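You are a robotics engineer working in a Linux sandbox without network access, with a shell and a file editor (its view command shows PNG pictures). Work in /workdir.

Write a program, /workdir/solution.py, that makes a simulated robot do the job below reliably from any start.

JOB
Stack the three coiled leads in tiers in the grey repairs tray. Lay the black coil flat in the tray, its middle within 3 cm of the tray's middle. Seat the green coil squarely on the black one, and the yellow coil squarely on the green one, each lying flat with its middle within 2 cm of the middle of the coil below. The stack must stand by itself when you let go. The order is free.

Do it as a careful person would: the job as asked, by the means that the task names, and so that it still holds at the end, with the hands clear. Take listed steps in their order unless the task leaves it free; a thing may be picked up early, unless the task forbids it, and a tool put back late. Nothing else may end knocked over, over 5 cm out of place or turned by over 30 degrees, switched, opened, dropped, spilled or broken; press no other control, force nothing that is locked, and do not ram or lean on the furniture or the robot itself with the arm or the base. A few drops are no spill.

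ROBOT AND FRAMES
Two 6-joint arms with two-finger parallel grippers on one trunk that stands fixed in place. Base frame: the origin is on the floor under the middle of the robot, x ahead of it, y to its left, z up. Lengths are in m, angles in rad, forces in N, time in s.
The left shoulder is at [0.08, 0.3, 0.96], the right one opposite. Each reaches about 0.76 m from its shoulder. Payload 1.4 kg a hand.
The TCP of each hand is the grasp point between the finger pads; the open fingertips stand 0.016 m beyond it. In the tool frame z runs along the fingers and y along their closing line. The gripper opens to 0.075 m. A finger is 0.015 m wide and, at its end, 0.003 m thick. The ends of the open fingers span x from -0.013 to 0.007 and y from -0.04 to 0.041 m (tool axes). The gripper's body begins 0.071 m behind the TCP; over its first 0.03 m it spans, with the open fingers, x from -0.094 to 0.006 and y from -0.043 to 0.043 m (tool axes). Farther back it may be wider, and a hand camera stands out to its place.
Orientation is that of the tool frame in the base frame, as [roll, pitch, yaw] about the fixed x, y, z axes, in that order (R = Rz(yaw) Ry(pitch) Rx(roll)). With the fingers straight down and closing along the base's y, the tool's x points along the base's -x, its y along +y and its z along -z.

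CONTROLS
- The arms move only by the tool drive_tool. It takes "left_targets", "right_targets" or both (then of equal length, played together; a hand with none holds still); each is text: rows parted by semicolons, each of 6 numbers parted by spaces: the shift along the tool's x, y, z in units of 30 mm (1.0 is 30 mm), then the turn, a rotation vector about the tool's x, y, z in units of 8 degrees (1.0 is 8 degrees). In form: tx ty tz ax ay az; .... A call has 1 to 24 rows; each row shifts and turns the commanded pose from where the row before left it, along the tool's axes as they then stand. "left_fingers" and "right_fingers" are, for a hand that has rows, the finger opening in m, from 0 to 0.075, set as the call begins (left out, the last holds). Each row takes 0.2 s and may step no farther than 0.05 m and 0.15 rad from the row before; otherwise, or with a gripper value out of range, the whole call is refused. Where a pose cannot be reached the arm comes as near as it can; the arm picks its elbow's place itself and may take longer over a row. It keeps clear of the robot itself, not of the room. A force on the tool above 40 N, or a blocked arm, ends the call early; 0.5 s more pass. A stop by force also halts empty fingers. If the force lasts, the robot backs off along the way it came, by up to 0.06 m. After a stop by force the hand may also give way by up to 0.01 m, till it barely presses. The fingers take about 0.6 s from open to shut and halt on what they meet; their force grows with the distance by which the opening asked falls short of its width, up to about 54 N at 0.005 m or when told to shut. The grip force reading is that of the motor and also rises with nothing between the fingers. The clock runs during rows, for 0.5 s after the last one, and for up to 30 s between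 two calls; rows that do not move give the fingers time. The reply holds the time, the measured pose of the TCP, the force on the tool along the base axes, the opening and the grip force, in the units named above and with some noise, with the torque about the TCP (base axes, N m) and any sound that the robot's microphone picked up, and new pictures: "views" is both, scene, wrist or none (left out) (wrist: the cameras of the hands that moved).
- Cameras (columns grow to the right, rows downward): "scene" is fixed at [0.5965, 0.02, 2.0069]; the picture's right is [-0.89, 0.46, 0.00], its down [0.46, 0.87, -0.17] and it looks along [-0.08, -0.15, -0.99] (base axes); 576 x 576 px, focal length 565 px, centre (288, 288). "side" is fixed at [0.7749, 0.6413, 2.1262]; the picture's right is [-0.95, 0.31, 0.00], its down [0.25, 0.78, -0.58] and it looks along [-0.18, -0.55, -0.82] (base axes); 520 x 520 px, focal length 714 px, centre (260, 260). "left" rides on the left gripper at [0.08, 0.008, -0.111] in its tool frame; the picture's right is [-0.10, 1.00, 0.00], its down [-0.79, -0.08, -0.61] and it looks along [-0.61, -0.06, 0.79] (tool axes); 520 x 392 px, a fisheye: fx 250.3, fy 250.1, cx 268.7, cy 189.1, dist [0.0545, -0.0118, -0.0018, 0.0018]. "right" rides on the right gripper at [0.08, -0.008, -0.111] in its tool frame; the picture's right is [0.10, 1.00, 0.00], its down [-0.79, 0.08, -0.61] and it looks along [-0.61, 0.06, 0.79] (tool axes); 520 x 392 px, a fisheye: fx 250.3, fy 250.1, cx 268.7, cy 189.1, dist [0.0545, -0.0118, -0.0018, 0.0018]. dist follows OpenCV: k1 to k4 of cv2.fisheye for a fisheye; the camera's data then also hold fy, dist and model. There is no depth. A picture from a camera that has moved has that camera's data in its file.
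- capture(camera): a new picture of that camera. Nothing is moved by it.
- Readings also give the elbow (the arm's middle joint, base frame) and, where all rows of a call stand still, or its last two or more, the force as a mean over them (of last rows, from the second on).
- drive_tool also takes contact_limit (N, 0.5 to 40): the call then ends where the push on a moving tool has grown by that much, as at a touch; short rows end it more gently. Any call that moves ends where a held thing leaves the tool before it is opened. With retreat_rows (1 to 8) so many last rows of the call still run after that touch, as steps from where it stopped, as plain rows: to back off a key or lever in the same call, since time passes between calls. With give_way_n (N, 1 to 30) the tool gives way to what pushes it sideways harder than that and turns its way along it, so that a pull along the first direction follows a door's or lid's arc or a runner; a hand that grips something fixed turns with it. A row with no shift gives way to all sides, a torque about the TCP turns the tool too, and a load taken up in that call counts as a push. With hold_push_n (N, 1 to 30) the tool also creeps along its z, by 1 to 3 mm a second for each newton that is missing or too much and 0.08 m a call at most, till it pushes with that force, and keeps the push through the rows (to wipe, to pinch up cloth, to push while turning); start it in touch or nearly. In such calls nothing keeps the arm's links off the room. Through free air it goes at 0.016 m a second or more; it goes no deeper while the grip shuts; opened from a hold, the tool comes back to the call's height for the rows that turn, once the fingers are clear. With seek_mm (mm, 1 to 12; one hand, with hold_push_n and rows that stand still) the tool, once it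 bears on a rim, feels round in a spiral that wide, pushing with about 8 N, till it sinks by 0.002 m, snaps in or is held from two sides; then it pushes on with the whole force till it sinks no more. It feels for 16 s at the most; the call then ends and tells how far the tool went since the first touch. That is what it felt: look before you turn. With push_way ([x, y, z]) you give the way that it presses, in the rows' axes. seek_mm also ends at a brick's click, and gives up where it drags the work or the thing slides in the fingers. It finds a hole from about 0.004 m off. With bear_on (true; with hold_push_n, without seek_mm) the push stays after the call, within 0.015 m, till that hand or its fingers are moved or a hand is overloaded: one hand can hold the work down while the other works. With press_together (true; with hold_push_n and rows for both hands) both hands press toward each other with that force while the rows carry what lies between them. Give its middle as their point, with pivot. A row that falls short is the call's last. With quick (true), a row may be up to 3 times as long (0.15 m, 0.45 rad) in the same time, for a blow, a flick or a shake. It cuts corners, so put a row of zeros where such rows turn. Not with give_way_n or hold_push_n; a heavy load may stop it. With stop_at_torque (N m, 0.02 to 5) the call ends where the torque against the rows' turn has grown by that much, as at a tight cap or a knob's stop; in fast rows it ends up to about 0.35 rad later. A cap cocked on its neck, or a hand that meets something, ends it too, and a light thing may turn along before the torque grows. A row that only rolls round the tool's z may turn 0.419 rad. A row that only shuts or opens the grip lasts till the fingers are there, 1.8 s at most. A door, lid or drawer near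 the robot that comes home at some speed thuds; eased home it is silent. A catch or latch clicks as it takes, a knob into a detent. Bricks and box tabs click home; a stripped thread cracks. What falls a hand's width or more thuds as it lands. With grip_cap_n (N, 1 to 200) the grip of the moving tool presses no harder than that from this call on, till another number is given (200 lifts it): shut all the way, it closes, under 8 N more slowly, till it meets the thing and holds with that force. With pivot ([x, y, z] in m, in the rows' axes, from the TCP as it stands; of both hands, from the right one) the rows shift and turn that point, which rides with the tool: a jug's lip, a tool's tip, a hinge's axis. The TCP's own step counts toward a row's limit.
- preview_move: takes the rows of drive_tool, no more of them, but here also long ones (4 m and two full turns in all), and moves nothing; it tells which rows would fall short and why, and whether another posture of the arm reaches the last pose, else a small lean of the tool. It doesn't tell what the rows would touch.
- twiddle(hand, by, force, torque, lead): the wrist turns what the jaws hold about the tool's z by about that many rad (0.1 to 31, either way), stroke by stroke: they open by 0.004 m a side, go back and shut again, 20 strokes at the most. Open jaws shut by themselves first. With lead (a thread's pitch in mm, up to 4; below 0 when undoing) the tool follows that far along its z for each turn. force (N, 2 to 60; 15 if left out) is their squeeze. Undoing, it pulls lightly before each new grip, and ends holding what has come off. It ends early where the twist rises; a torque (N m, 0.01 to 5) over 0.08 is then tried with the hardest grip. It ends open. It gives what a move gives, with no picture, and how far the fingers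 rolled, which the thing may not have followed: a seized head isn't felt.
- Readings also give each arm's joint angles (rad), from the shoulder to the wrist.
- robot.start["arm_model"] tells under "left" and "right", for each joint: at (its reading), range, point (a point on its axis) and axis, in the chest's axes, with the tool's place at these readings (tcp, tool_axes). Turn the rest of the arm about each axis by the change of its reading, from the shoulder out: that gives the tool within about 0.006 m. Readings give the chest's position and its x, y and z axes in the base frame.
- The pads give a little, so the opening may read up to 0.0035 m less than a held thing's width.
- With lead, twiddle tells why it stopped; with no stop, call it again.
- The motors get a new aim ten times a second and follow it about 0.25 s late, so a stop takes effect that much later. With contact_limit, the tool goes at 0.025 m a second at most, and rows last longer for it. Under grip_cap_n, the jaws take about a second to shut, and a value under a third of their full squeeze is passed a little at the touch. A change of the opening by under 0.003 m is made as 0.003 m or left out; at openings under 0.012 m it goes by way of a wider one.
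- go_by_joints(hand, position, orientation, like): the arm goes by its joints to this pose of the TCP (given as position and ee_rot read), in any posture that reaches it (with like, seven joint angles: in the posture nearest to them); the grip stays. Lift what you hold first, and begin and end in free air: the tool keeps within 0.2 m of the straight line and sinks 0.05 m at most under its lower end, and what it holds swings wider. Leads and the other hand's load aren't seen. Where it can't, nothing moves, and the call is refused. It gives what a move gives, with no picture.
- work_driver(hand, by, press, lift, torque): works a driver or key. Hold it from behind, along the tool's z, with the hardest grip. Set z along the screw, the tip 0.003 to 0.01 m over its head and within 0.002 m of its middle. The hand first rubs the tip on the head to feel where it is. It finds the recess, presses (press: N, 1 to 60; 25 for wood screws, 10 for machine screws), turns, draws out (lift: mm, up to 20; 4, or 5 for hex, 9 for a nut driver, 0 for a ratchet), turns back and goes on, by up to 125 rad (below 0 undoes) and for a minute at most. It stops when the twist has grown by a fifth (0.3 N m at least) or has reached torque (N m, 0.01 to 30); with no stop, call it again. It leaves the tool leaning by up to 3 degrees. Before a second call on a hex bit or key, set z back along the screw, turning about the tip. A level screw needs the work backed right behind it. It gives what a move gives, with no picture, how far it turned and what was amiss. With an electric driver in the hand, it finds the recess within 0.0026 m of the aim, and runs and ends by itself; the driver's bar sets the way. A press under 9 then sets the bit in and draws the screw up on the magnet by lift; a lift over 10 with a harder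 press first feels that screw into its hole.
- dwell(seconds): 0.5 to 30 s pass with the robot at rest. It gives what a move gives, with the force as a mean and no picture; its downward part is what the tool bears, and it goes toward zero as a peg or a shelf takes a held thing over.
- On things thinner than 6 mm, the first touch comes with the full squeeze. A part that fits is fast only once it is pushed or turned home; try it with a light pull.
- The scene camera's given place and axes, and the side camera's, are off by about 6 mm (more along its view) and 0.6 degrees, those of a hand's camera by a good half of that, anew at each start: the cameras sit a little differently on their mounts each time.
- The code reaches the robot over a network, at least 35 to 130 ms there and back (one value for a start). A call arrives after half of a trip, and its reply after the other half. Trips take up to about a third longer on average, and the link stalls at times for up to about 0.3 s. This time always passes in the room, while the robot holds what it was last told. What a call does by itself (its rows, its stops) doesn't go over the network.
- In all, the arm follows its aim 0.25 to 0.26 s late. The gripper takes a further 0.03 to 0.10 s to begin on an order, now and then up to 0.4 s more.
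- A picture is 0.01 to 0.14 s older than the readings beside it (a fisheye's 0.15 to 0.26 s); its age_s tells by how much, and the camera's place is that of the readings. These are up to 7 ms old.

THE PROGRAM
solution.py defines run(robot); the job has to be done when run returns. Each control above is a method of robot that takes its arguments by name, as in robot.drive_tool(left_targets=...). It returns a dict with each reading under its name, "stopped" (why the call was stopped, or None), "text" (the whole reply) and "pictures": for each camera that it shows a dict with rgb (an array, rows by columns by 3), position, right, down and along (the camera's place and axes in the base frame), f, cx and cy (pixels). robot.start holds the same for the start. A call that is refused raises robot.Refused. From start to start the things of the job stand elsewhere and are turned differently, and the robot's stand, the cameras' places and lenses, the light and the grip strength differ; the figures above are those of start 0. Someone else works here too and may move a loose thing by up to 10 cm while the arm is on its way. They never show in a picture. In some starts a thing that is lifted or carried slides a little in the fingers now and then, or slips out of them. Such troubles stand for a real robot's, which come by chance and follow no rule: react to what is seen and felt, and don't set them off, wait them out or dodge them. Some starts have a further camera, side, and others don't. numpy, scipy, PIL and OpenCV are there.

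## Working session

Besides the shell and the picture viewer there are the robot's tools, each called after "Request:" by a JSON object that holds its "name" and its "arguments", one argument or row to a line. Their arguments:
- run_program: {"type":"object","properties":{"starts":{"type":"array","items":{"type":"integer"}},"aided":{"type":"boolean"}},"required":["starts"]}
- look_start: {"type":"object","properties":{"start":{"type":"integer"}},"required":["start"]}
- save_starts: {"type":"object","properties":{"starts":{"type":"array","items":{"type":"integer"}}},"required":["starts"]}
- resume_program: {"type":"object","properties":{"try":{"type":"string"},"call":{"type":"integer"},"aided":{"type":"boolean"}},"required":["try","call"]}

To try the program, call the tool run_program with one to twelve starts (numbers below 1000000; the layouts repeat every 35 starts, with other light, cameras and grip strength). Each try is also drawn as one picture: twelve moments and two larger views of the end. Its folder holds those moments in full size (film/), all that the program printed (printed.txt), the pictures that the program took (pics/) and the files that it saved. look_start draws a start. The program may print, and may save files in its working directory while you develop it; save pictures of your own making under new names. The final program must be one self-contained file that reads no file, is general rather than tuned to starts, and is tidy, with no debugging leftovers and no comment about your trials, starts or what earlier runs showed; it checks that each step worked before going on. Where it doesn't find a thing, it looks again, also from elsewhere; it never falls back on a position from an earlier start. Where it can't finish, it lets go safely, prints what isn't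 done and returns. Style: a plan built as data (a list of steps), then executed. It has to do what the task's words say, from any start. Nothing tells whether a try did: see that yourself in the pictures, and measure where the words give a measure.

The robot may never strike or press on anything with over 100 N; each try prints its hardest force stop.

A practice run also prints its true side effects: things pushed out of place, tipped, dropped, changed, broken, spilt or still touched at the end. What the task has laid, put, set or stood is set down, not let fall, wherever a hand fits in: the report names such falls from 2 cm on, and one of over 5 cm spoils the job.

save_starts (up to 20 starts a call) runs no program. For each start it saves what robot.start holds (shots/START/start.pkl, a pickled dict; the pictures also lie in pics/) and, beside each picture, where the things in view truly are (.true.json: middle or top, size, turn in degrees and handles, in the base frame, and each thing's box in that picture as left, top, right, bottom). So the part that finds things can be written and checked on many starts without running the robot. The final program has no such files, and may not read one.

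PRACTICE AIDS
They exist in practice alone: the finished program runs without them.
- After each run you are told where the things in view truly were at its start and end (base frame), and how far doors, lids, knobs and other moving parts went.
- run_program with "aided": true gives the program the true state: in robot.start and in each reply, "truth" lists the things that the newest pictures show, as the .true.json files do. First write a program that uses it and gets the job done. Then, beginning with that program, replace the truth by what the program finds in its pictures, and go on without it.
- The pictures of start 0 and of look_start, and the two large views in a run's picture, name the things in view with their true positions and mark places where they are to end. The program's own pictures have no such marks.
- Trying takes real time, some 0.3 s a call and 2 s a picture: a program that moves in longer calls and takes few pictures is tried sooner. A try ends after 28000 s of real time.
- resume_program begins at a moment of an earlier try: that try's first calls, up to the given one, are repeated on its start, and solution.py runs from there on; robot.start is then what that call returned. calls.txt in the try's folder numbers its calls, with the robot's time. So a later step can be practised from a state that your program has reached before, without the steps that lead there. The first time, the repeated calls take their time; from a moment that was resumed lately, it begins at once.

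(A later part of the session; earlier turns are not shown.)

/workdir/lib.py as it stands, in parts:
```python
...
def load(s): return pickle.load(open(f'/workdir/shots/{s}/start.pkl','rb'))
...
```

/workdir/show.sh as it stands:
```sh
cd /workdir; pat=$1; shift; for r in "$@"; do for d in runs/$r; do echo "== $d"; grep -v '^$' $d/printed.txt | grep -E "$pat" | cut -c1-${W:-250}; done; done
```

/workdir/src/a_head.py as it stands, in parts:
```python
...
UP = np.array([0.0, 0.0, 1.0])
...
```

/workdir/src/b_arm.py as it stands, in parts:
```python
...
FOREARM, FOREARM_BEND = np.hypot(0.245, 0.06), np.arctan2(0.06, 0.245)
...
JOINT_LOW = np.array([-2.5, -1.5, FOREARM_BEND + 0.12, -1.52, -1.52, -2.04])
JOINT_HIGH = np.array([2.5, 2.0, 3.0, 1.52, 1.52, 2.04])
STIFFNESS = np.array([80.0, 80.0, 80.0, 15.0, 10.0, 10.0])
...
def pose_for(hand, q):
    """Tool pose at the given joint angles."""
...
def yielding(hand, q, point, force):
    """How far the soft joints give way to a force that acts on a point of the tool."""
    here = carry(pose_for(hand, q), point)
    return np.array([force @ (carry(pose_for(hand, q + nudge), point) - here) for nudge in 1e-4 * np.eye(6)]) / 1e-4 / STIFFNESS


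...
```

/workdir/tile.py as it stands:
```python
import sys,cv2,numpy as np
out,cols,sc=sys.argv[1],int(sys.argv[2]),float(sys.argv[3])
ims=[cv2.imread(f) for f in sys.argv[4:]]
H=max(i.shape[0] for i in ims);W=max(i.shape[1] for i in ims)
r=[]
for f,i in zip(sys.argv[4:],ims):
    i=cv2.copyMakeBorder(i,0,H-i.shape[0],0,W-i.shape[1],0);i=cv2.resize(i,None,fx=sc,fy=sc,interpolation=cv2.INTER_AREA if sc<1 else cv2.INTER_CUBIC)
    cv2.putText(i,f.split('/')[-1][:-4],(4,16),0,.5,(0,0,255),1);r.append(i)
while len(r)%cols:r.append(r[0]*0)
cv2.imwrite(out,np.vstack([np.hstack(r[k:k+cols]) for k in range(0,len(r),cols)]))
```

```bash
cd /workdir; W=220 sh show.sh '.' '011_start9'
```

```text
== runs/011_start9
SURVEY call 3 t6 tray [574 -15]  | black [546 259 915] t0 T[560 273 915] tilt 0 | green [432 -254 915] t0 T[448 -240 915] tilt 0 | yellow [785 -370 915] t0 T[802 -353 915] tilt 0
 TAKE left black angle -25 pitch 42 reach 0.468
   CHANGED
   take -> False w 0.0421 err [1 -1 49] read z 972 F [2.1, -0.2, 1.3]
SURVEY call 7 t15 tray [574 -15]  | green [432 -254 915] t0 T[448 -240 915] tilt 0 | yellow [785 -370 915] t0 T[802 -353 915] tilt 0 | black [621 204 915] t0 T[635 218 915] tilt 0
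 TAKE left black angle 151 pitch 42 reach 0.549
    see@10 wrist black d [23 13 -2] [-0. -0.  0.] q0.95 s0.93 
     go [605 259 968] err [0 1 3] F [-7.4, 0.5, -1.7] w 0.0421 
    see@12 wrist black d [-1 1 0] [-1. -0.  0.] q0.93 s1.00 
     go [605 259 923] err [-1 0 -2] F [4.2, -0.9, 0.7] w 0.0421 
   take -> True w 0.0195 err [-2 1 -2] read z 920 F [3.9, -0.6, 0.7]
 LAY left black tray
    see@17 scene black d [-1 4 0] [ 0. -0. -0.] q0.51 s0.20 [568 -14 996]T[587 -2 994] tilt 2
   set_down [571 -16 919] tilt 0 reach 0.593 offset [-22 -14 2]
     go [576 39 937] err [-1 2 -4] F [-6.2, 2.7, -3.3] w 0.0195 
     go [576 39 921] err [-1 -1 5] F [-1.0, 1.0, 0.1] w 0.0195 
     go [576 38 965] err [2 0 1] F [-6.6, 3.8, -1.6] w 0.0355 
   lay -> True
SURVEY call 23 t43 tray [576 -17]  | green [432 -254 915] t0 T[448 -240 915] tilt 0 | yellow [785 -370 915] t0 T[802 -353 915] tilt 0 | black [572 -14 919] t0 T[589 0 919] tilt 0
 TAKE right green angle 90 pitch 42 reach 0.355
    see@26 wrist green d [18 15 6] [ 2. -2. -0.] q0.97 s0.93 
     go [488 -283 968] err [-1 0 -1] F [-5.3, -0.1, -2.7] w 0.0421 
    see@28 wrist green d [0 2 1] [ 1. -2. -0.] q0.97 s0.95 
     go [488 -283 923] err [1 0 -2] F [-0.3, -1.0, 1.3] w 0.0421 
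   take -> True w 0.0175 err [2 -1 -2] read z 926 F [-0.6, -0.4, 2.2]
 LAY right green black
     go [570 -76 996] err [-1 -1 -16] F [13.9, 8.2, 1.9] w 0.0175 
    see@33 scene green d [0 2 0] [ 0. -0. -1.] q0.90 s0.63 [569 -14 973]T[585 -4 970] tilt 4
   set_down [570 -15 949] tilt 0 reach 0.586 offset [-17 -14 -5]
     go [570 -76 967] err [-2 -1 -2] F [7.2, 4.0, 1.2] w 0.0175 
     go [570 -76 951] err [-2 1 10] F [0.9, 0.6, 2.7] w 0.0175 
     go [569 -76 995] err [2 0 3] F [-12.2, -6.9, -4.9] w 0.0355 
   lay -> True
SURVEY call 39 t71 tray [577 -15]  | yellow [785 -370 915] t0 T[802 -353 915] tilt 0 | black [572 -14 919] t0 T[590 1 919] tilt 0 | green [571 -17 949] t0 T[586 -4 950] tilt 0
 DRAW right yellow pitch 55 roll 55 [-120 9 0] reach 0.725
     go [733 -363 964] err [0 0 -9] F [-0.2, 0.1, -0.6] w 0.0 
   CHANGED
   draw -> False
SURVEY call 45 t86 tray [577 -15]  | yellow [797 -369 915] t0 T[814 -351 915] tilt 0 | black [572 -14 919] t0 T[590 1 919] tilt 0 | green [571 -17 949] t0 T[586 -4 950] tilt 0
 DRAW right yellow pitch 58 roll 55 [-120 9 0] reach 0.737
     go [744 -361 963] err [0 -3 -9] F [9.1, -0.4, 0.3] w 0.0 
    see@49 wrist yellow d [12 2 12] [ 2. -4. -0.] q0.92 s0.85 
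     go [744 -361 963] err [-13 -2 -16] F [-0.5, -0.4, 1.6] w 0.0 
    see@51 wrist yellow d [4 2 7] [ 2. -3.  0.] q0.91 s0.85 
     go [744 -361 963] err [-12 -1 -17] F [-0.8, -0.2, 2.7] w 0.0 
    see@53 wrist yellow d [2 1 5] [ 2. -3.  0.] q0.92 s0.85 
     go [744 -361 963] err [-14 0 -17] F [-0.9, -0.5, 3.0] w 0.0 
   draw -> False
     go [210 -300 1000] err [-13 0 -7] F [2.3, -1.1, 0.9] w 0.0351 
SURVEY call 57 t105 tray [577 -15]  | yellow [804 -368 915] t0 T[821 -350 915] tilt 0 | black [572 -14 919] t0 T[590 1 919] tilt 0 | green [571 -16 949] t0 T[586 -4 950] tilt 0
 DRAW right yellow pitch 61 roll 75 [-120 8 0] reach 0.759
      !! call 58 ['stops so far: 1, the hardest at 40 N', 'stopped in row 23 (right hand): the force on the tool passed its limit at 40 N (the readings are from after the stop); the commanded pose is now the measured one
     go [751 -361 963] err [-21 3 -14] F [-0.8, 0.2, 0.6] w 0.0 FALSE
   draw -> False
     go [210 -300 1000] err [-13 1 -3] F [2.0, -0.1, 1.8] w 0.0351 
SURVEY call 61 t119 tray [577 -15]  | yellow [823 -372 915] t0 T[840 -355 915] tilt 0 | black [572 -14 919] t0 T[590 1 919] tilt 0 | green [571 -17 949] t0 T[586 -4 950] tilt 0
 DRAW right yellow pitch 67 roll 75 [-120 8 0] reach 0.777
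      !! call 62 ['right hand out of reach, approached as far as the arm can: row 1 (row 1: joint 4 at its end (1 is at the shoulder); short by 0.003 m and 0.0 rad)', 'stops so far: 1, the hardest at 40 N']
     go [769 -365 961] err [-568 67 51] F [-1.7, 0.4, -1.6] w 0.0 FALSE
   draw -> False
SURVEY call 63 t122 tray [577 -15]  | yellow [823 -372 915] t0 T[840 -355 915] tilt 0 | black [572 -14 919] t0 T[590 1 919] tilt 0 | green [571 -17 949] t0 T[586 -4 950] tilt 0
 DRAW right yellow pitch 67 roll 75 [-120 8 0] reach 0.777
     go [769 -365 961] err [2 -5 21] F [-11.2, 0.8, 1.7] w 0.0 
    see@66 wrist yellow d [19 -13 34] [10. -1. -0.] q0.82 s0.85 
     go [769 -365 961] err [-22 6 -42] F [1.3, 1.0, 0.9] w 0.0 
    see@68 wrist yellow d [-31 12 -14] [ 2. -2. -0.] q0.95 s0.78 
     go [769 -365 961] err [-3 -3 -16] F [9.8, -1.1, 0.6] w 0.0 
    see@70 wrist yellow d [-7 5 -2] [ 2. -3.  0.] q0.94 s0.83 
     go [769 -365 961] err [-1 -3 -12] F [8.8, -0.6, 0.0] w 0.0 
     go [769 -365 931] err [4 -2 14] F [7.2, -1.0, 1.8] w 0.0 
     press err [4 -3 11] [-0. -3. -0.] aim [-25 5 -74] F [7.3, -0.2, 4.9]
     press err [0 -2 10] [-0. -3. -0.] aim [-30 6 -63] F [6.4, -1.2, 3.0]
     go [649 -357 931] err [0 -2 10] F [6.4, -1.2, 3.0] w 0.0 
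     go [655 -359 986] err [-6 -1 -7] F [-3.0, -0.4, -2.7] w 0.0 
   draw -> True
SURVEY call 77 t148 tray [577 -15]  | yellow [695 -362 915] t0 T[712 -345 915] tilt 0 | black [572 -14 919] t0 T[590 1 919] tilt 0 | green [571 -16 949] t0 T[586 -4 950] tilt 0
 DRAW right yellow pitch 40 roll 0 [-79 5 0] reach 0.629
    see@80 wrist yellow d [10 -4 3] [ 3. -2. -0.] q1.00 s0.80 
     go [645 -358 967] err [-8 2 -17] F [-4.6, 0.6, 3.0] w 0.0 
    see@82 wrist yellow d [8 0 7] [ 3. -4. -0.] q0.95 s0.73 
     go [645 -358 967] err [-16 2 -20] F [0.5, 0.1, 4.5] w 0.0 
    see@84 wrist yellow d [2 0 6] [ 3. -4. -0.] q0.95 s0.73 
     go [645 -358 967] err [-16 3 -20] F [-0.8, 1.7, 4.6] w 0.0 
     go [645 -358 937] err [-9 1 9] F [-4.2, 1.1, 3.5] w 0.0 
     press err [-9 1 7] [0. 1. 0.] aim [-8 -1 -56] F [-1.9, 0.8, 12.6]
     press err [-6 0 -21] [0. 2. 0.] aim [-33 2 -25] F [7.5, 0.0, 4.1]
     go [566 -353 937] err [-6 0 -21] F [7.5, 0.0, 4.1] w 0.0 
     go [564 -354 961] err [-6 0 -13] F [-1.6, 0.0, -0.7] w 0.0 
   draw -> True
     go [210 -300 1000] err [-8 -2 -8] F [2.4, -1.1, 1.5] w 0.0351 
SURVEY call 91 t172 tray [577 -15]  | black [572 -14 919] t0 T[590 1 919] tilt 0 | green [571 -16 949] t0 T[586 -4 950] tilt 0 | yellow [711 -364 915] t0 T[728 -347 915] tilt 0
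 DRAW right yellow pitch 46 roll 30 [-111 9 0] reach 0.662
     go [660 -360 966] err [-2 -2 -10] F [9.2, -1.6, 2.8] w 0.0 
   CHANGED
   draw -> False
SURVEY call 95 t184 tray [577 -15]  | black [572 -14 919] t0 T[590 1 919] tilt 0 | green [571 -16 949] t0 T[586 -4 950] tilt 0 | yellow [735 -367 915] t0 T[752 -350 915] tilt 0
 DRAW right yellow pitch 52 roll 0 [-120 9 0] reach 0.686
     go [683 -363 965] err [-3 2 -23] F [-10.5, 2.1, -7.5] w 0.0 
   CHANGED
   draw -> False
      !! call 99 ['stops so far: 2, the hardest at 40 N', 'stopped in row 24 (right hand): the arm was blocked; the commanded pose is now the measured one']
     go [210 -300 1000] err [339 -33 10] F [-2.0, -0.5, -2.2] w 0.0351 FALSE
SURVEY call 100 t197 tray [577 -15] T[591 0 925] tilt 0 | black [572 -14 919] t0 T[590 1 919] tilt 0 | green [571 -16 949] t0 T[586 -4 950] tilt 0 | yellow [752 -369 915] t0 T[770 -352 915] tilt 0
 DRAW right yellow pitch 43 roll 95 [-120 9 0] reach 0.703
    see@103 wrist yellow d [-5 7 12] [ 3. -3.  0.] q0.99 s0.83 
      !! call 104 ['right hand out of reach, approached as far as the arm can: row 3 (row 3: joint 3 at its end (1 is at the shoulder); short by 0.005 m and 0.017 rad)', 'stops so far: 2, the hardest at 40 N']
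     go [702 -362 967] err [4 -1 -3] F [0.4, 0.5, -0.8] w 0.0 FALSE
   draw -> False
      !! call 105 ['right hand out of reach, approached as far as the arm can: row 6 (row 6: joint 3 at its end (1 is at the shoulder); short by 0.034 m and 0.105 rad)', 'stops so far: 2, the hardest at 40 N']
     go [210 -300 1000] err [433 -52 7] F [-2.7, 0.6, -4.1] w 0.0351 FALSE
SURVEY call 106 t207 tray [577 -15] T[591 0 925] tilt 0 | black [572 -14 919] t0 T[590 1 919] tilt 0 | green [571 -17 949] t0 T[586 -4 950] tilt 0 | yellow [754 -368 915] t0 T[770 -352 915] tilt 0
 DRAW right yellow pitch 49 roll 55 [-120 8 0] reach 0.697
    see@109 wrist yellow d [-2 2 6] [ 2. -2.  0.] q0.94 s0.88 
      !! call 110 ['right hand out of reach, approached as far as the arm can: row 1 (row 1: joint 3 at its end (1 is at the shoulder); short by 0.003 m and 0.017 rad)', 'stops so far: 2, the hardest at 40 N']
     go [702 -361 935] err [2 -2 24] F [-8.5, 0.9, -8.2] w 0.0 FALSE
     go [710 -363 1004] err [-27 3 -47] F [-2.9, -0.8, -4.2] w 0.0 
   draw -> False
      !! call 112 ['right hand out of reach, approached as far as the arm can: row 6 (row 6: joint 3 at its end (1 is at the shoulder); short by 0.021 m and 0.052 rad)', 'stops so far: 2, the hardest at 40 N']
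     go [210 -300 1000] err [397 -50 20] F [5.9, -0.1, 5.3] w 0.0351 FALSE
SURVEY call 113 t216 tray [577 -15] T[591 0 925] tilt 0 | black [572 -14 919] t0 T[590 1 919] tilt 0 | green [571 -17 949] t0 T[586 -4 950] tilt 0 | yellow [752 -369 915] t0 T[770 -352 915] tilt 0
 DRAW right yellow pitch 52 roll 30 [-120 8 0] reach 0.693
      !! call 114 ['right hand out of reach, approached as far as the arm can: row 4 (row 4: joint 3 at its end (1 is at the shoulder); short by 0.02 m and 0.105 rad)', 'stops so far: 2, the hardest at 40 N']
     go [700 -365 965] err [-55 9 39] F [-2.5, 0.7, -0.2] w 0.0 FALSE
   draw -> False
      !! call 115 ['right hand out of reach, approached as far as the arm can: row 2 (row 2: joint 3 at its end (1 is at the shoulder); short by 0.029 m and 0.07 rad)', 'stops so far: 2, the hardest at 40 N']
     go [210 -300 1000] err [437 -56 1] F [0.1, -0.4, 1.6] w 0.0351 FALSE
SURVEY call 116 t220 tray [577 -15] T[591 0 925] tilt 0 | black [572 -14 919] t0 T[590 1 919] tilt 0 | green [571 -17 949] t0 T[586 -4 950] tilt 0 | yellow [753 -368 915] t0 T[770 -352 915] tilt 0
 DRAW right yellow pitch 52 roll 30 [-120 8 0] reach 0.694
    see@119 wrist yellow d [1 -5 3] [ 2. -3. -0.] q0.96 s0.90 
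     go [701 -364 965] err [1 -1 3] F [8.7, -0.1, 5.8] w 0.0 
    see@121 wrist yellow d [1 0 7] [ 2. -3. -0.] q0.94 s0.90 
      !! call 122 ['right hand out of reach, approached as far as the arm can: row 1 (row 1: joint 3 at its end (1 is at the shoulder); short by 0.005 m and 0.0 rad)', 'stops so far: 2, the hardest at 40 N']
     go [701 -364 935] err [1 0 32] F [7.8, -1.3, 4.8] w 0.0 FALSE
     go [707 -365 1012] err [-29 5 -66] F [-3.3, 0.1, -4.4] w 0.0 
   draw -> False
SURVEY call 126 t233 tray [577 -15]  | black [572 -14 919] t0 T[590 1 919] tilt 0 | green [571 -16 949] t0 T[586 -4 950] tilt 0 | yellow [752 -369 915] t0 T[770 -352 915] tilt 0
 DRAW right yellow pitch 52 roll -30 [-120 9 0] reach 0.694
     go [700 -364 965] err [-2 3 -10] F [9.2, 0.6, 1.8] w 0.0 
   CHANGED
   draw -> False
Not done
END calls 129 clock 241.1
```

```bash
cd /workdir; W=200 sh show.sh 'SURVEY|DRAW|press|draw|!!|TAKE|LAY|False' '011_start5' '011_start0' '011_start3'; ls runs/011_start9 runs/011_start9/film
```

```text
== runs/011_start5
SURVEY call 3 t6 tray [571 -41]  | black [513 270 915] t0 T[511 267 915] tilt 0 | green [502 -342 915] t0 T[503 -342 915] tilt 0 | yellow [799 -288 915] t0 T[797 -287 915] tilt 0
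 TAKE left black angle 20 pitch 42 reach 0.434
 LAY left black tray
SURVEY call 22 t40 tray [573 -43]  | green [502 -342 915] t0 T[503 -342 915] tilt 0 | yellow [799 -288 915] t0 T[797 -287 915] tilt 0 | black [575 -43 919] t0 T[573 -46 919] tilt 0
 TAKE right green angle -25 pitch 42 reach 0.424
 LAY right green black
SURVEY call 38 t68 tray [574 -43]  | yellow [799 -288 915] t0 T[797 -287 915] tilt 0 | black [575 -43 919] t0 T[574 -46 919] tilt 0 | green [575 -44 949] t0 T[573 -47 950] tilt 1
 DRAW right yellow pitch 52 roll 55 [-120 -3 0] reach 0.708
   draw -> False
SURVEY call 44 t83 tray [574 -43]  | yellow [809 -286 915] t0 T[808 -285 915] tilt 0 | black [575 -43 919] t0 T[574 -46 919] tilt 0 | green [575 -44 949] t0 T[573 -47 950] tilt 1
 DRAW right yellow pitch 55 roll 55 [-120 -3 0] reach 0.719
   draw -> False
SURVEY call 56 t104 tray [574 -43]  | yellow [815 -285 915] t0 T[813 -284 915] tilt 0 | black [575 -43 919] t0 T[574 -46 919] tilt 0 | green [575 -44 949] t0 T[573 -47 950] tilt 1
 DRAW right yellow pitch 61 roll -55 [-120 -3 0] reach 0.747
   draw -> False
SURVEY call 62 t120 tray [574 -43] T[573 -43 925] tilt 0 | yellow [849 -285 915] t0 T[846 -284 915] tilt 0 | black [575 -43 919] t0 T[574 -46 919] tilt 0 | green [575 -44 949] t0 T[573 -47 950] tilt 1
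 DRAW right yellow pitch 70 roll -75 [-120 -3 0] reach 0.782
     press err [1 0 7] [ 0. -1. -0.] aim [-13 0 -56] F [-8.1, 0.0, 4.2]
     press err [1 2 6] [-0. -2.  0.] aim [-22 -1 -52] F [7.7, 0.3, 2.3]
   draw -> True
SURVEY call 74 t145 tray [574 -43]  | yellow [728 -287 915] t0 T[727 -285 915] tilt 0 | black [575 -43 919] t0 T[574 -46 919] tilt 0 | green [575 -44 949] t0 T[573 -47 950] tilt 1
 DRAW right yellow pitch 43 roll 0 [-95 -2 0] reach 0.645
     press err [3 -2 0] [-0. -0. -0.] aim [-17 3 -33] F [-2.1, 0.4, 3.0]
     press err [1 -1 -1] [ 0. -0. -0.] aim [-33 1 -30] F [7.0, -0.2, 4.3]
   draw -> True
SURVEY call 83 t164 tray [574 -43]  | yellow [628 -287 915] t0 T[627 -285 915] tilt 0 | black [575 -43 919] t0 T[574 -46 919] tilt 0 | green [575 -44 949] t0 T[573 -47 950] tilt 1
 TAKE right yellow angle 97 pitch 42 reach 0.551
 LAY right yellow green
SURVEY call 97 t190 tray [574 -43]  | black [575 -43 919] t0 T[574 -46 919] tilt 0 | green [575 -44 949] t0 T[573 -47 950] tilt 1 | yellow [572 -47 979] t0 T[571 -48 980] tilt 1
== runs/011_start0
SURVEY call 3 t6 tray [538 -95] T[533 -100 925] tilt 0 | black [562 148 915] t0 T[558 142 915] tilt 0 | green [496 -316 915] t0 T[491 -320 915] tilt 0 | yellow [779 -347 915] t0 T[772 -352 915] tilt 0
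 TAKE left black angle -147 pitch 47 reach 0.505
   take -> False w 0.0421 err [1 3 19] read z 945 F [5.4, 2.0, 5.5]
SURVEY call 11 t21 tray [538 -95] T[533 -100 925] tilt 0 | black [563 148 915] t0 T[559 142 915] tilt 0 | green [496 -316 915] t0 T[491 -320 915] tilt 0 | yellow [779 -347 915] t0 T[772 -352 915] tilt
 TAKE left black angle 29 pitch 47 reach 0.508
 LAY left black tray
SURVEY call 26 t51 tray [538 -96] T[533 -101 925] tilt 0 | green [496 -316 915] t0 T[491 -320 915] tilt 0 | yellow [779 -347 915] t0 T[772 -352 915] tilt 0 | black [529 -90 919] t0 T[525 -97 919] tilt
 TAKE right green angle 68 pitch 42 reach 0.417
 LAY right green black
SURVEY call 42 t78 tray [541 -94] T[537 -99 925] tilt 0 | yellow [779 -347 915] t0 T[772 -352 915] tilt 0 | black [529 -90 919] t0 T[528 -95 919] tilt 0 | green [530 -92 949] t0 T[525 -98 950] tilt 0
 DRAW right yellow pitch 52 roll 30 [-120 9 0] reach 0.696
     press err [3 -2 2] [-0. -1. -0.] aim [-18 3 -38] F [-1.4, 0.2, 3.3]
     press err [6 -1 1] [-0. -2. -0.] aim [-35 3 -41] F [7.5, -1.3, 3.0]
   draw -> True
SURVEY call 54 t101 tray [541 -94] T[537 -99 925] tilt 0 | yellow [659 -335 915] t0 T[654 -338 915] tilt 0 | black [529 -90 919] t0 T[528 -95 919] tilt 0 | green [530 -92 949] t0 T[525 -98 950] tilt 0
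 TAKE right yellow angle 90 pitch 42 reach 0.576
 LAY right yellow green
SURVEY call 70 t129 tray [542 -94] T[537 -99 925] tilt 0 | black [529 -90 919] t0 T[529 -95 919] tilt 0 | green [530 -92 949] t0 T[526 -98 950] tilt 0 | yellow [529 -94 979] t0 T[525 -99 980] tilt 0
== runs/011_start3
SURVEY call 3 t6 tray [567 18]  | black [600 337 915] t0 T[604 345 915] tilt 0 | green [520 -308 915] t0 T[523 -304 915] tilt 0 | yellow [805 -287 915] t0 T[809 -284 915] tilt 0
 TAKE left black angle 104 pitch 42 reach 0.521
 LAY left black tray
SURVEY call 21 t36 tray [568 17]  | green [520 -308 915] t0 T[523 -304 915] tilt 0 | yellow [805 -287 915] t0 T[809 -284 915] tilt 0 | black [569 18 919] t0 T[571 21 919] tilt 0
 TAKE right green angle 112 pitch 42 reach 0.440
 LAY right green black
SURVEY call 37 t63 tray [570 18]  | yellow [805 -287 915] t0 T[809 -284 915] tilt 0 | black [569 18 919] t0 T[573 23 919] tilt 0 | green [569 22 949] t0 T[572 26 950] tilt 1
 DRAW right yellow pitch 58 roll 55 [-120 -3 0] reach 0.732
     press err [3 0 4] [ 0. -1.  0.] aim [-18 -1 -51] F [11.4, -0.1, 6.0]
     press err [2 3 3] [-0. -2.  0.] aim [-30 -2 -45] F [7.9, 0.7, 2.8]
   draw -> True
SURVEY call 47 t84 tray [570 18]  | yellow [686 -287 915] t0 T[689 -284 915] tilt 0 | black [569 18 919] t0 T[573 23 919] tilt 0 | green [569 22 949] t0 T[572 26 950] tilt 1
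 TAKE right yellow angle 76 pitch 47 reach 0.618
 LAY right yellow green
SURVEY call 65 t114 tray [570 19]  | black [569 18 919] t0 T[574 23 919] tilt 0 | green [569 22 949] t0 T[572 26 950] tilt 1 | yellow [569 21 979] t0 T[571 24 980] tilt 1
runs/011_start9:
calls.txt
film
film.png
log.pkl
pics
printed.txt
solution.py

runs/011_start9/film:
00_0s.png
01_21s.png
02_38s.png
03_61s.png
04_80s.png
05_105s.png
06_119s.png
07_148s.png
08_178s.png
09_211s.png
10_223s.png
11_241s.png
```

```bash
cd /workdir; ls runs/011_start9/pics | head -60; cat runs/011_start9/calls.txt | sed -n 38,62p | cut -c1-150; python tile.py v/a.png 3 0.6 runs/011_start9/film/04_80s.png runs/011_start9/film/05_105s.png runs/011_start9/film/06_119s.png runs/011_start9/film/08_178s.png runs/011_start9/film/09_211s.png runs/011_start9/film/11_241s.png; python -c "
from PIL import Image
print(Image.open('v/a.png').size)"
```

```text
000_left.json
000_left.png
000_right.json
000_right.png
000_scene.json
000_scene.png
000_side.json
000_side.png
004_scene.json
004_scene.png
007_scene.json
007_scene.png
009_scene.json
009_scene.png
012_scene.json
012_scene.png
013_left.json
013_left.png
015_left.json
015_left.png
021_scene.json
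021_scene.png
028_scene.json
028_scene.png
031_scene.json
031_scene.png
032_right.json
032_right.png
034_right.json
034_right.png
041_scene.json
041_scene.png
048_scene.json
048_scene.png
052_scene.json
052_scene.png
056_scene.json
056_scene.png
060_scene.json
060_scene.png
061_right.json
061_right.png
063_right.json
063_right.png
065_right.json
065_right.png
071_scene.json
071_scene.png
077_scene.json
077_scene.png
079_scene.json
079_scene.png
082_scene.json
082_scene.png
083_right.json
083_right.png
085_right.json
085_right.png
087_right.json
087_right.png
38 71.2 s drive_tool
39 71.2 s capture
40 78.3 s drive_tool
41 79.5 s drive_tool
42 79.5 s capture
43 85.0 s drive_tool
44 85.7 s drive_tool
45 85.8 s capture
46 92.9 s drive_tool
47 93.9 s drive_tool
48 94.0 s capture
49 94.1 s capture
50 95.9 s drive_tool
51 95.9 s capture
52 97.5 s drive_tool
53 97.6 s capture
54 99.2 s drive_tool
55 104.6 s drive_tool
56 105.4 s drive_tool
57 105.4 s capture
58 112.8 s drive_tool
59 118.2 s drive_tool
60 118.9 s drive_tool
61 119.0 s capture
62 122.2 s drive_tool
(1152, 480)
```

View /workdir/v/a.png

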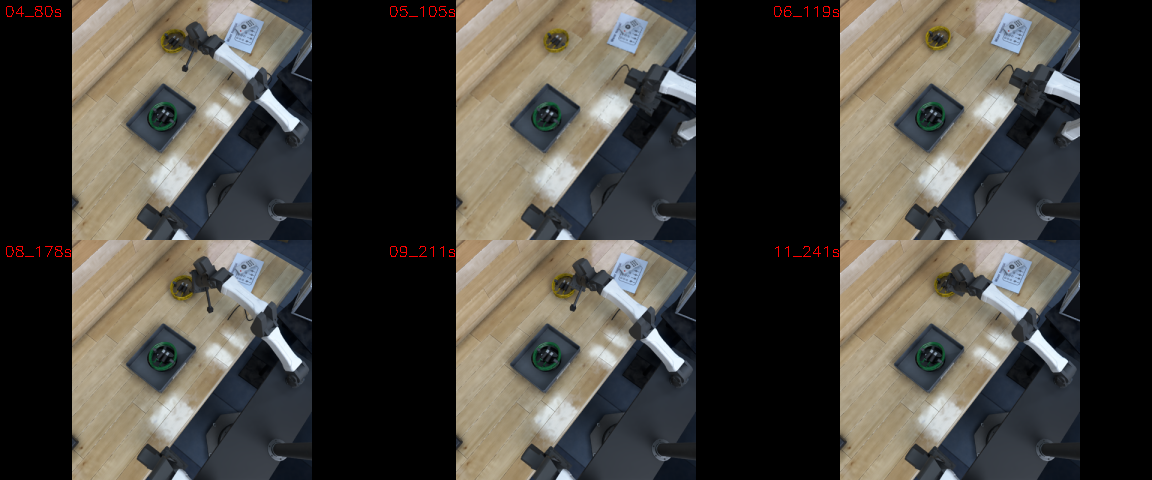

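```bash
cd /workdir; cat lib.py; cat > t8.py <<'E'
from lib import *
import glob,pickle
np.set_printoptions(precision=4,suppress=True,linewidth=170)
st=pickle.load(open('shots/0/start.pkl','rb'))
for j in st['arm_model']['right']['joints'] if isinstance(st['arm_model']['right'],dict) and 'joints' in st['arm_model']['right'] else [st['arm_model']['right']]: print(j)
rows=[]
for f in sorted(glob.glob('runs/01[0-9]*/log.pkl')):
    for e in pickle.load(open(f,'rb')):
        if e[0]=='follow' and len(e)>11: rows.append((f,)+e)
print(len(rows))
E
python t8.py
```

```text
import pickle,json,time,sys
for f in ('a_head','b_arm','c_see','d_plan'):
    try: src=open(f'/workdir/src/{f}.py').read()
    except FileNotFoundError: continue
    exec(compile(src,f'/workdir/src/{f}.py','exec'))
np.set_printoptions(precision=4,suppress=True,linewidth=170)
def load(s): return pickle.load(open(f'/workdir/shots/{s}/start.pkl','rb'))
def truth(s):
    T=json.load(open(f'/workdir/shots/{s}/pics/000_scene.true.json'))['things']
    cs=[t for t in T if t['name']=='coiled lead'];tr=[t for t in T if t['name']=='repairs tray' and 'top' in t][0]
    d={c:Pose(np.array(t['centre']),turn(2,rad(t['yaw']))) for c,t in zip(COLOURS,cs)}
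    d['tray']=Pose(np.array(tr['top'])+[0,0,.021],turn(2,rad(tr['yaw']+90)))
    return d
def wrap(a,m=360): return (a+m/2)%m-m/2
def draw(v,items,sc=2):
    im=cv2.resize(np.ascontiguousarray(v.picture['rgb'][...,::-1]),None,fx=sc,fy=sc,interpolation=cv2.INTER_CUBIC)
    m=cv2.resize(v.open,None,fx=sc,fy=sc,interpolation=cv2.INTER_NEAREST)<.5
    im[m]=im[m]*.7+np.array([70,0,70])*.9
    for kind,pose,col in items:
        _,px,_=v.silhouette(TRAY_OUTLINE if kind=='tray' else COIL_OUTLINE,pose)
        for q in px: cv2.circle(im,tuple(int(t) for t in (q+.5)*sc),1,col,-1)
    return im
{'at': [0.00541, 0.13945, 0.0, 2.06542, 0.93585, 1.57743, -0.00349], 'range': [[-2.58309, 3.01942], [-1.53589, 2.05949], [0.0, 0.0], [0.03491, 3.05433], [-1.53589, 1.53589], [0.03491, 3.10669], [-2.05949, 2.05949]], 'point': [[0.06, -0.3, -0.0409], [0.08, -0.2999, 0.0], [0.08, -0.2999, 0.0], [0.1167, -0.2997, 0.2614], [0.3496, -0.2984, 0.1646], [0.3892, -0.2982, 0.0906], [0.3497, -0.2986, 0.0553]], 'axis': [[0.0, 0.0, 1.0], [-0.0055, 1.0, 0.0], [0.0, 0.0, 0.0], [-0.0055, 1.0, 0.0], [-0.0055, 1.0, 0.0], [-1.0, -0.0055, -0.0008], [0.0008, -0.0066, -1.0]], 'slides': [False, False, False, False, False, False, False], 'tcp': [0.3058, -0.2999, -0.0757], 'tool_axes': [[-1.0, -0.009, -0.0007], [-0.009, 0.9999, -0.0066], [0.0008, -0.0066, -1.0]]}
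197
```

```bash
cd /workdir; cat > t8.py <<'E'
from lib import *
import glob,pickle,sys
rows=[]
for f in sorted(sum([glob.glob('runs/%s/log.pkl'%p) for p in sys.argv[1:]],[])):
    for e in pickle.load(open(f,'rb')):
        if e[0]=='follow' and len(e)>11: rows.append((f,)+e)
X=[]
def torque(hand,q,point,force): return yielding(hand,q,point,force)*STIFFNESS
for f,_,n,hand,free,r,qg,qa,qr,(trim,q0),brace,burden,path in rows:
    if not (free and r) : continue
    if qa[2]<FOREARM_BEND+.2 or qr[2]<FOREARM_BEND+.2: continue
    at=q0;sg=np.zeros(6)
    for q in path:
        q=np.clip(q,JOINT_LOW,JOINT_HIGH);mv=np.abs(q-at)>.002;sg=np.where(mv,np.sign(q-at),sg);at=np.where(mv,q,at)
    big=np.abs(qg-q0)>.02
    tl=torque(hand,qg,*burden) if burden else np.zeros(6)
    th=torque(hand,qg,np.array([-.02,0,-.11]),-UP)
    X.append((f,n,hand,qr-qa,sg,big,tl,th,qg))
print(len(X))
for j in range(6):
    sel=[x for x in X if x[5][j]]
    A=np.array([[x[4][j],x[6][j],x[7][j],1] for x in sel]);b=np.array([x[3][j] for x in sel])
    w=np.ones(len(b))
    for _ in range(10):
        c=np.linalg.lstsq(A*w[:,None],b*w,rcond=None)[0];res=b-A@c;w=1/np.sqrt(1+(res/.004)**2)
    print(j,len(sel),'fric %.4f load %.4f (k=%.1f) hand %.4f const %.4f'%(c[0],c[1],1/c[1] if c[1] else 0,c[2],c[3]),'rms',res.std().round(4),'mad',np.median(abs(res)).round(4),'range th',A[:,2].min().round(3),A[:,2].max().round(3))
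    for f in sorted({(x[0],x[2]) for x in sel}):
        m=[(x[0],x[2])==f for x in sel];print('     ',f[0][5:-8],f[1],sum(m),res[m].mean().round(4),res[m].std().round(4),end=';')
    print()
E
python t8.py '01*'
```

```text
98
0 61 fric -0.0022 load 0.0000 (k=0.0) hand 0.0000 const -0.0009 rms 0.0042 mad 0.0017 range th 0.0 0.0
      011_start0 left 5 -0.0011 0.0021;      011_start0 right 8 0.0015 0.0035;      011_start3 left 3 -0.0024 0.0026;      011_start3 right 8 0.002 0.0039;      011_start5 left 3 -0.0038 0.0034;      011_start5 right 9 -0.0015 0.0056;      011_start9 left 7 -0.0016 0.0021;      011_start9 right 18 0.0005 0.0041;
1 87 fric -0.0125 load 0.0060 (k=166.7) hand 0.0377 const -0.0123 rms 0.0108 mad 0.0039 range th 0.14 0.624
      011_start0 left 7 0.0027 0.0052;      011_start0 right 10 -0.0024 0.0054;      011_start3 left 7 -0.001 0.0054;      011_start3 right 10 0.0043 0.0088;      011_start5 left 6 -0.0055 0.0097;      011_start5 right 18 0.0009 0.0056;      011_start9 left 8 -0.0027 0.0056;      011_start9 right 21 0.0061 0.0171;
2 92 fric -0.0104 load 0.0220 (k=45.4) hand -0.0529 const 0.0160 rms 0.0169 mad 0.0047 range th 0.226 0.376
      011_start0 left 7 0.0012 0.0042;      011_start0 right 11 0.0014 0.0109;      011_start3 left 7 -0.0018 0.0097;      011_start3 right 11 -0.0129 0.0133;      011_start5 left 7 0.001 0.0072;      011_start5 right 19 -0.0014 0.0098;      011_start9 left 8 -0.0025 0.011;      011_start9 right 22 -0.0145 0.0262;
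3 90 fric -0.0051 load 0.1006 (k=9.9) hand 0.0863 const 0.0020 rms 0.0122 mad 0.0047 range th -0.024 0.124
      011_start0 left 7 -0.0024 0.0055;      011_start0 right 11 -0.0046 0.0079;      011_start3 left 7 -0.0028 0.0067;      011_start3 right 11 0.006 0.0086;      011_start5 left 7 -0.0011 0.0077;      011_start5 right 19 -0.001 0.0068;      011_start9 left 8 -0.0004 0.005;      011_start9 right 20 0.0079 0.02;
4 56 fric -0.0040 load 0.1217 (k=8.2) hand 0.1692 const 0.0010 rms 0.003 mad 0.0019 range th -0.018 0.017
      011_start0 left 5 0.0 0.0023;      011_start0 right 7 -0.0005 0.0019;      011_start3 left 3 -0.002 0.0037;      011_start3 right 8 -0.0001 0.0036;      011_start5 left 3 0.0011 0.002;      011_start5 right 12 0.001 0.0017;      011_start9 left 4 0.001 0.0029;      011_start9 right 14 -0.0002 0.0038;
5 66 fric -0.0040 load 0.1222 (k=8.2) hand -0.0982 const 0.0003 rms 0.0048 mad 0.0022 range th -0.017 0.022
      011_start0 left 6 0.0016 0.0028;      011_start0 right 8 -0.0001 0.0021;      011_start3 left 3 -0.0003 0.0019;      011_start3 right 8 0.0016 0.004;      011_start5 left 3 -0.0079 0.0045;      011_start5 right 14 -0.0015 0.0052;      011_start9 left 6 -0.0026 0.003;      011_start9 right 18 0.0004 0.0055;
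```

```bash
cd /workdir; cat > t9.py <<'E'
from lib import *
import glob,pickle,sys
np.set_printoptions(precision=0,suppress=True,linewidth=200)
rows=[]
for f in sorted(sum([glob.glob('runs/%s/log.pkl'%p) for p in sys.argv[1:]],[])):
    for e in pickle.load(open(f,'rb')):
        if e[0]=='follow' and len(e)>11: rows.append((f,)+e)
def I(v): return ' '.join('%4d'%round(x*1e3) for x in v)
for f,_,n,hand,free,r,qg,qa,qr,(trim,q0),brace,burden,path in rows:
    if not (free and r) or hand=='left': continue
    g,rd=pose_for(hand,qg),pose_for(hand,qr)
    print(f[9:-8],'%3d'%n,'L' if burden else ' ','q',I(qg[1:4]),'| dq',I((qg-q0)[1:4]),'| trim',I(trim[1:4]),'| read-aim',I((qr-qa)[1:4]),'| err',I(rd.p-g.p))
E
python t9.py '011_start9' '011_start5' 
```

```text
start5   2   q -295 1996 1441 | dq -433  -71  509 | trim    0    0    0 | read-aim    8  -16   13 | err    0    1    2
start5  23   q  686 1016 1149 | dq  981 -972 -299 | trim    0    4   -4 | read-aim   12   -6   10 | err   -1   -1   -4
start5  28 L q  745  763 1343 | dq   56 -416  360 | trim   -2    2   -4 | read-aim    6    0    3 | err    1    0    0
start5  29 L q  666  966  843 | dq  -83  213 -505 | trim   -4    7   -7 | read-aim   15    6   32 | err   -3    0    0
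start5  31 L q  623 1036  823 | dq  -34   59  -24 | trim    1    1   -8 | read-aim   32    2   41 | err   -1   -3   -8
start5  37   q -333 2012 1463 | dq -924  947  679 | trim   -5    0  -13 | read-aim    3   -3   -6 | err    2    1    0
start5  40   q 1133  426  677 | dq 1477 -1591 -773 | trim    0   -2   -7 | read-aim   18   15   19 | err   -3   -2  -15
start5  43   q -333 2012 1463 | dq -1475 1567  780 | trim   -4  -12  -10 | read-aim    8  -10    9 | err    5   -2    4
start5  46   q 1123  486  574 | dq 1462 -1511 -882 | trim   -1   -4   -6 | read-aim   23  -10    6 | err    2    2   -4
start5  49   q 1252  360  690 | dq  118 -119  122 | trim   -8   -1   -3 | read-aim  -38    1  -52 | err   10    0   36
start5  51   q 1249  360  694 | dq   33    7   53 | trim    2    3    7 | read-aim   -2  -66  -35 | err   12    1   35
start5  53   q 1250  360  693 | dq   10   56   33 | trim    7   13   17 | read-aim   -5  -80  -50 | err   12    2   34
start5  55   q -247 1937 1451 | dq -1489 1638  785 | trim   10   23   27 | read-aim    0    3   -2 | err  -12   -1   -6
start5  58   q 1178  445  470 | dq 1423 -1526 -1000 | trim    9   13   17 | read-aim   35  -51   49 | err   -6   -1  -22
start5  61   q -247 1937 1451 | dq -1460 1524  921 | trim   -1   23    7 | read-aim   10   -9    8 | err   -7   -1   -4
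start5  64   q 1216  563  153 | dq 1462 -1396 -1306 | trim   -1   13    3 | read-aim   26  -14   19 | err   -2   -2  -18
start5  67   q 1080  820   32 | dq -152  252 -137 | trim   -9   10   -5 | read-aim   19   -5   12 | err   -2    1   -7
start5  73   q -302 1974 1470 | dq -866  282 1828 | trim   -9    4   -5 | read-aim   10  -12    4 | err    2    1    1
start5  75   q 1003  497  891 | dq 1313 -1476 -571 | trim   -5    4   -2 | read-aim   31  -25   15 | err    1   -1   -6
start5  82   q -280 1957 1464 | dq -766  626  901 | trim  -14   11   -5 | read-aim    1    5   -9 | err   -4    0   -2
start5  84   q  642 1093  840 | dq  944 -887 -616 | trim   -4    1   -1 | read-aim   14    1   -2 | err    0   -2   -3
start5  89 L q  679  804 1087 | dq   57 -495  438 | trim   -4   -3    3 | read-aim   -2   28   15 | err   -4   -2    0
start5  90 L q  678  868  927 | dq    8   54 -169 | trim    0   -8   -1 | read-aim   42  -20   53 | err   -1    0   -4
start5  96   q -304 1974 1471 | dq -964 1164  502 | trim  -10    2  -11 | read-aim   12   -7   -9 | err    3   -3    0
start9   2   q -295 1996 1441 | dq -319  412  -87 | trim    0    0    0 | read-aim    5   -6    5 | err    0    2    0
start9  24   q  400 1456  994 | dq  698 -541 -445 | trim    2   -1    1 | read-aim   -1   -6    2 | err    1   -1    3
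start9  27   q  456 1359 1004 | dq   64  -97   13 | trim    6   -1    2 | read-aim  -15   11   -5 | err   -1    0   -1
start9  31 L q  558  823 1442 | dq   82 -694  612 | trim    6   -2    1 | read-aim    0    8   -3 | err    1   -1   -2
start9  32 L q  889  576 1007 | dq  324 -241 -440 | trim    2    1   -2 | read-aim   60  -28   51 | err   -1   -1  -16
start9  38   q -225 1926 1440 | dq -1077 1284  486 | trim   -8   11  -12 | read-aim    1   -6    3 | err    0    0   -1
start9  41   q 1138  443  617 | dq 1378 -1495 -809 | trim    0    5   -4 | read-aim   22  -10    9 | err    0    0   -9
start9  44   q -225 1926 1440 | dq -1376 1482  825 | trim   -6    4   -3 | read-aim    8  -13    8 | err    0    1    1
start9  47   q 1159  443  543 | dq 1391 -1481 -896 | trim   -3    5   -3 | read-aim   26  -13    8 | err    0   -3   -9
start9  50   q 1256  360  650 | dq   83  -82  108 | trim  -10    5   -2 | read-aim   -8  -36  -25 | err    8   -3   38
start9  52   q 1257  360  649 | dq   28   37   21 | trim    0   15    8 | read-aim   11 -106  -20 | err   12   -3   38
start9  54   q 1260  360  646 | dq    1   84   16 | trim   -1   25   17 | read-aim  -11  -76  -55 | err   11   -2   39
start9  56   q -164 1862 1443 | dq -1403 1546  830 | trim    9   35   27 | read-aim   10   -7    5 | err  -13    0   -7
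start9  60   q -164 1862 1443 | dq -1372 1493  796 | trim    4   25   17 | read-aim    1   -6   19 | err  -13    1   -3
start9  64   q 1253  428  303 | dq 1402 -1381 -1225 | trim    6   15    7 | read-aim  -18  -47  -14 | err    2   -5   21
start9  67   q 1314  360  429 | dq   64  -29  126 | trim    8   25    7 | read-aim   32 -110  -11 | err    7    3   19
start9  69   q 1102  719  163 | dq -243  450 -268 | trim   -2   35    6 | read-aim   23  -34   17 | err   -3   -3  -16
start9  71   q 1048  847   90 | dq  -66  120  -91 | trim   -8   31   -3 | read-aim   32  -41   21 | err   -1   -3  -12
start9  76   q -244 1943 1443 | dq -755  194 1753 | trim  -15   32   -9 | read-aim   14  -14    6 | err   -4   -1   -4
start9  78   q  957  566  920 | dq 1211 -1402 -513 | trim  -10   22   -5 | read-aim   39  -57   38 | err   -2   -1   -5
start9  81   q 1125  360 1078 | dq  149 -178  131 | trim  -20   32  -15 | read-aim    4  -85   10 | err    8    1   24
start9  83   q 1128  360 1076 | dq   10   60   -4 | trim  -16   40  -15 | read-aim    1  -78   15 | err    6    1   25
start9  85   q 1127  360 1076 | dq   24   31    6 | trim   -6   40  -12 | read-aim   -3  -87   13 | err    7    1   24
start9  90   q -184 1890 1435 | dq -785  666  753 | trim    3   40  -10 | read-aim    8   -8    3 | err   -8   -2   -8
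start9  92   q  976  602  761 | dq 1158 -1327 -674 | trim    2   30   -9 | read-aim   20  -34   25 | err   -2   -2  -10
start9  94   q -184 1890 1435 | dq -1172 1285  665 | trim   -4   28  -14 | read-aim    3   -8    8 | err   -3    0   -5
start9  97   q 1015  582  637 | dq 1209 -1336 -786 | trim    1   18   -8 | read-aim   90 -131  103 | err   -3    2  -23
start9 101   q 1112  421  873 | dq  247  -41 -455 | trim   -9   28  -18 | read-aim    1   -4   11 | err   -2    0   -8
start9 107   q 1093  427  782 | dq  145  -21 -354 | trim  -10   19  -18 | read-aim  -16  -18   23 | err   -1    0    7
start9 117   q 1087  440  707 | dq  132  -10 -286 | trim   -2   15  -17 | read-aim    4  -18   15 | err    3    1   -2
start9 120   q 1082  461  692 | dq  -17   30   -7 | trim   -7   20  -13 | read-aim   16  -34   19 | err    1   -1    3
start9 125   q -217 1904 1454 | dq -1349 1549  578 | trim   -7   24  -13 | read-aim   17  -15   14 | err   -2   -2   -4
start9 128   q 1074  473  687 | dq 1290 -1446 -763 | trim   -8   16  -10 | read-aim   24  -10   18 | err   -2    3  -10
```

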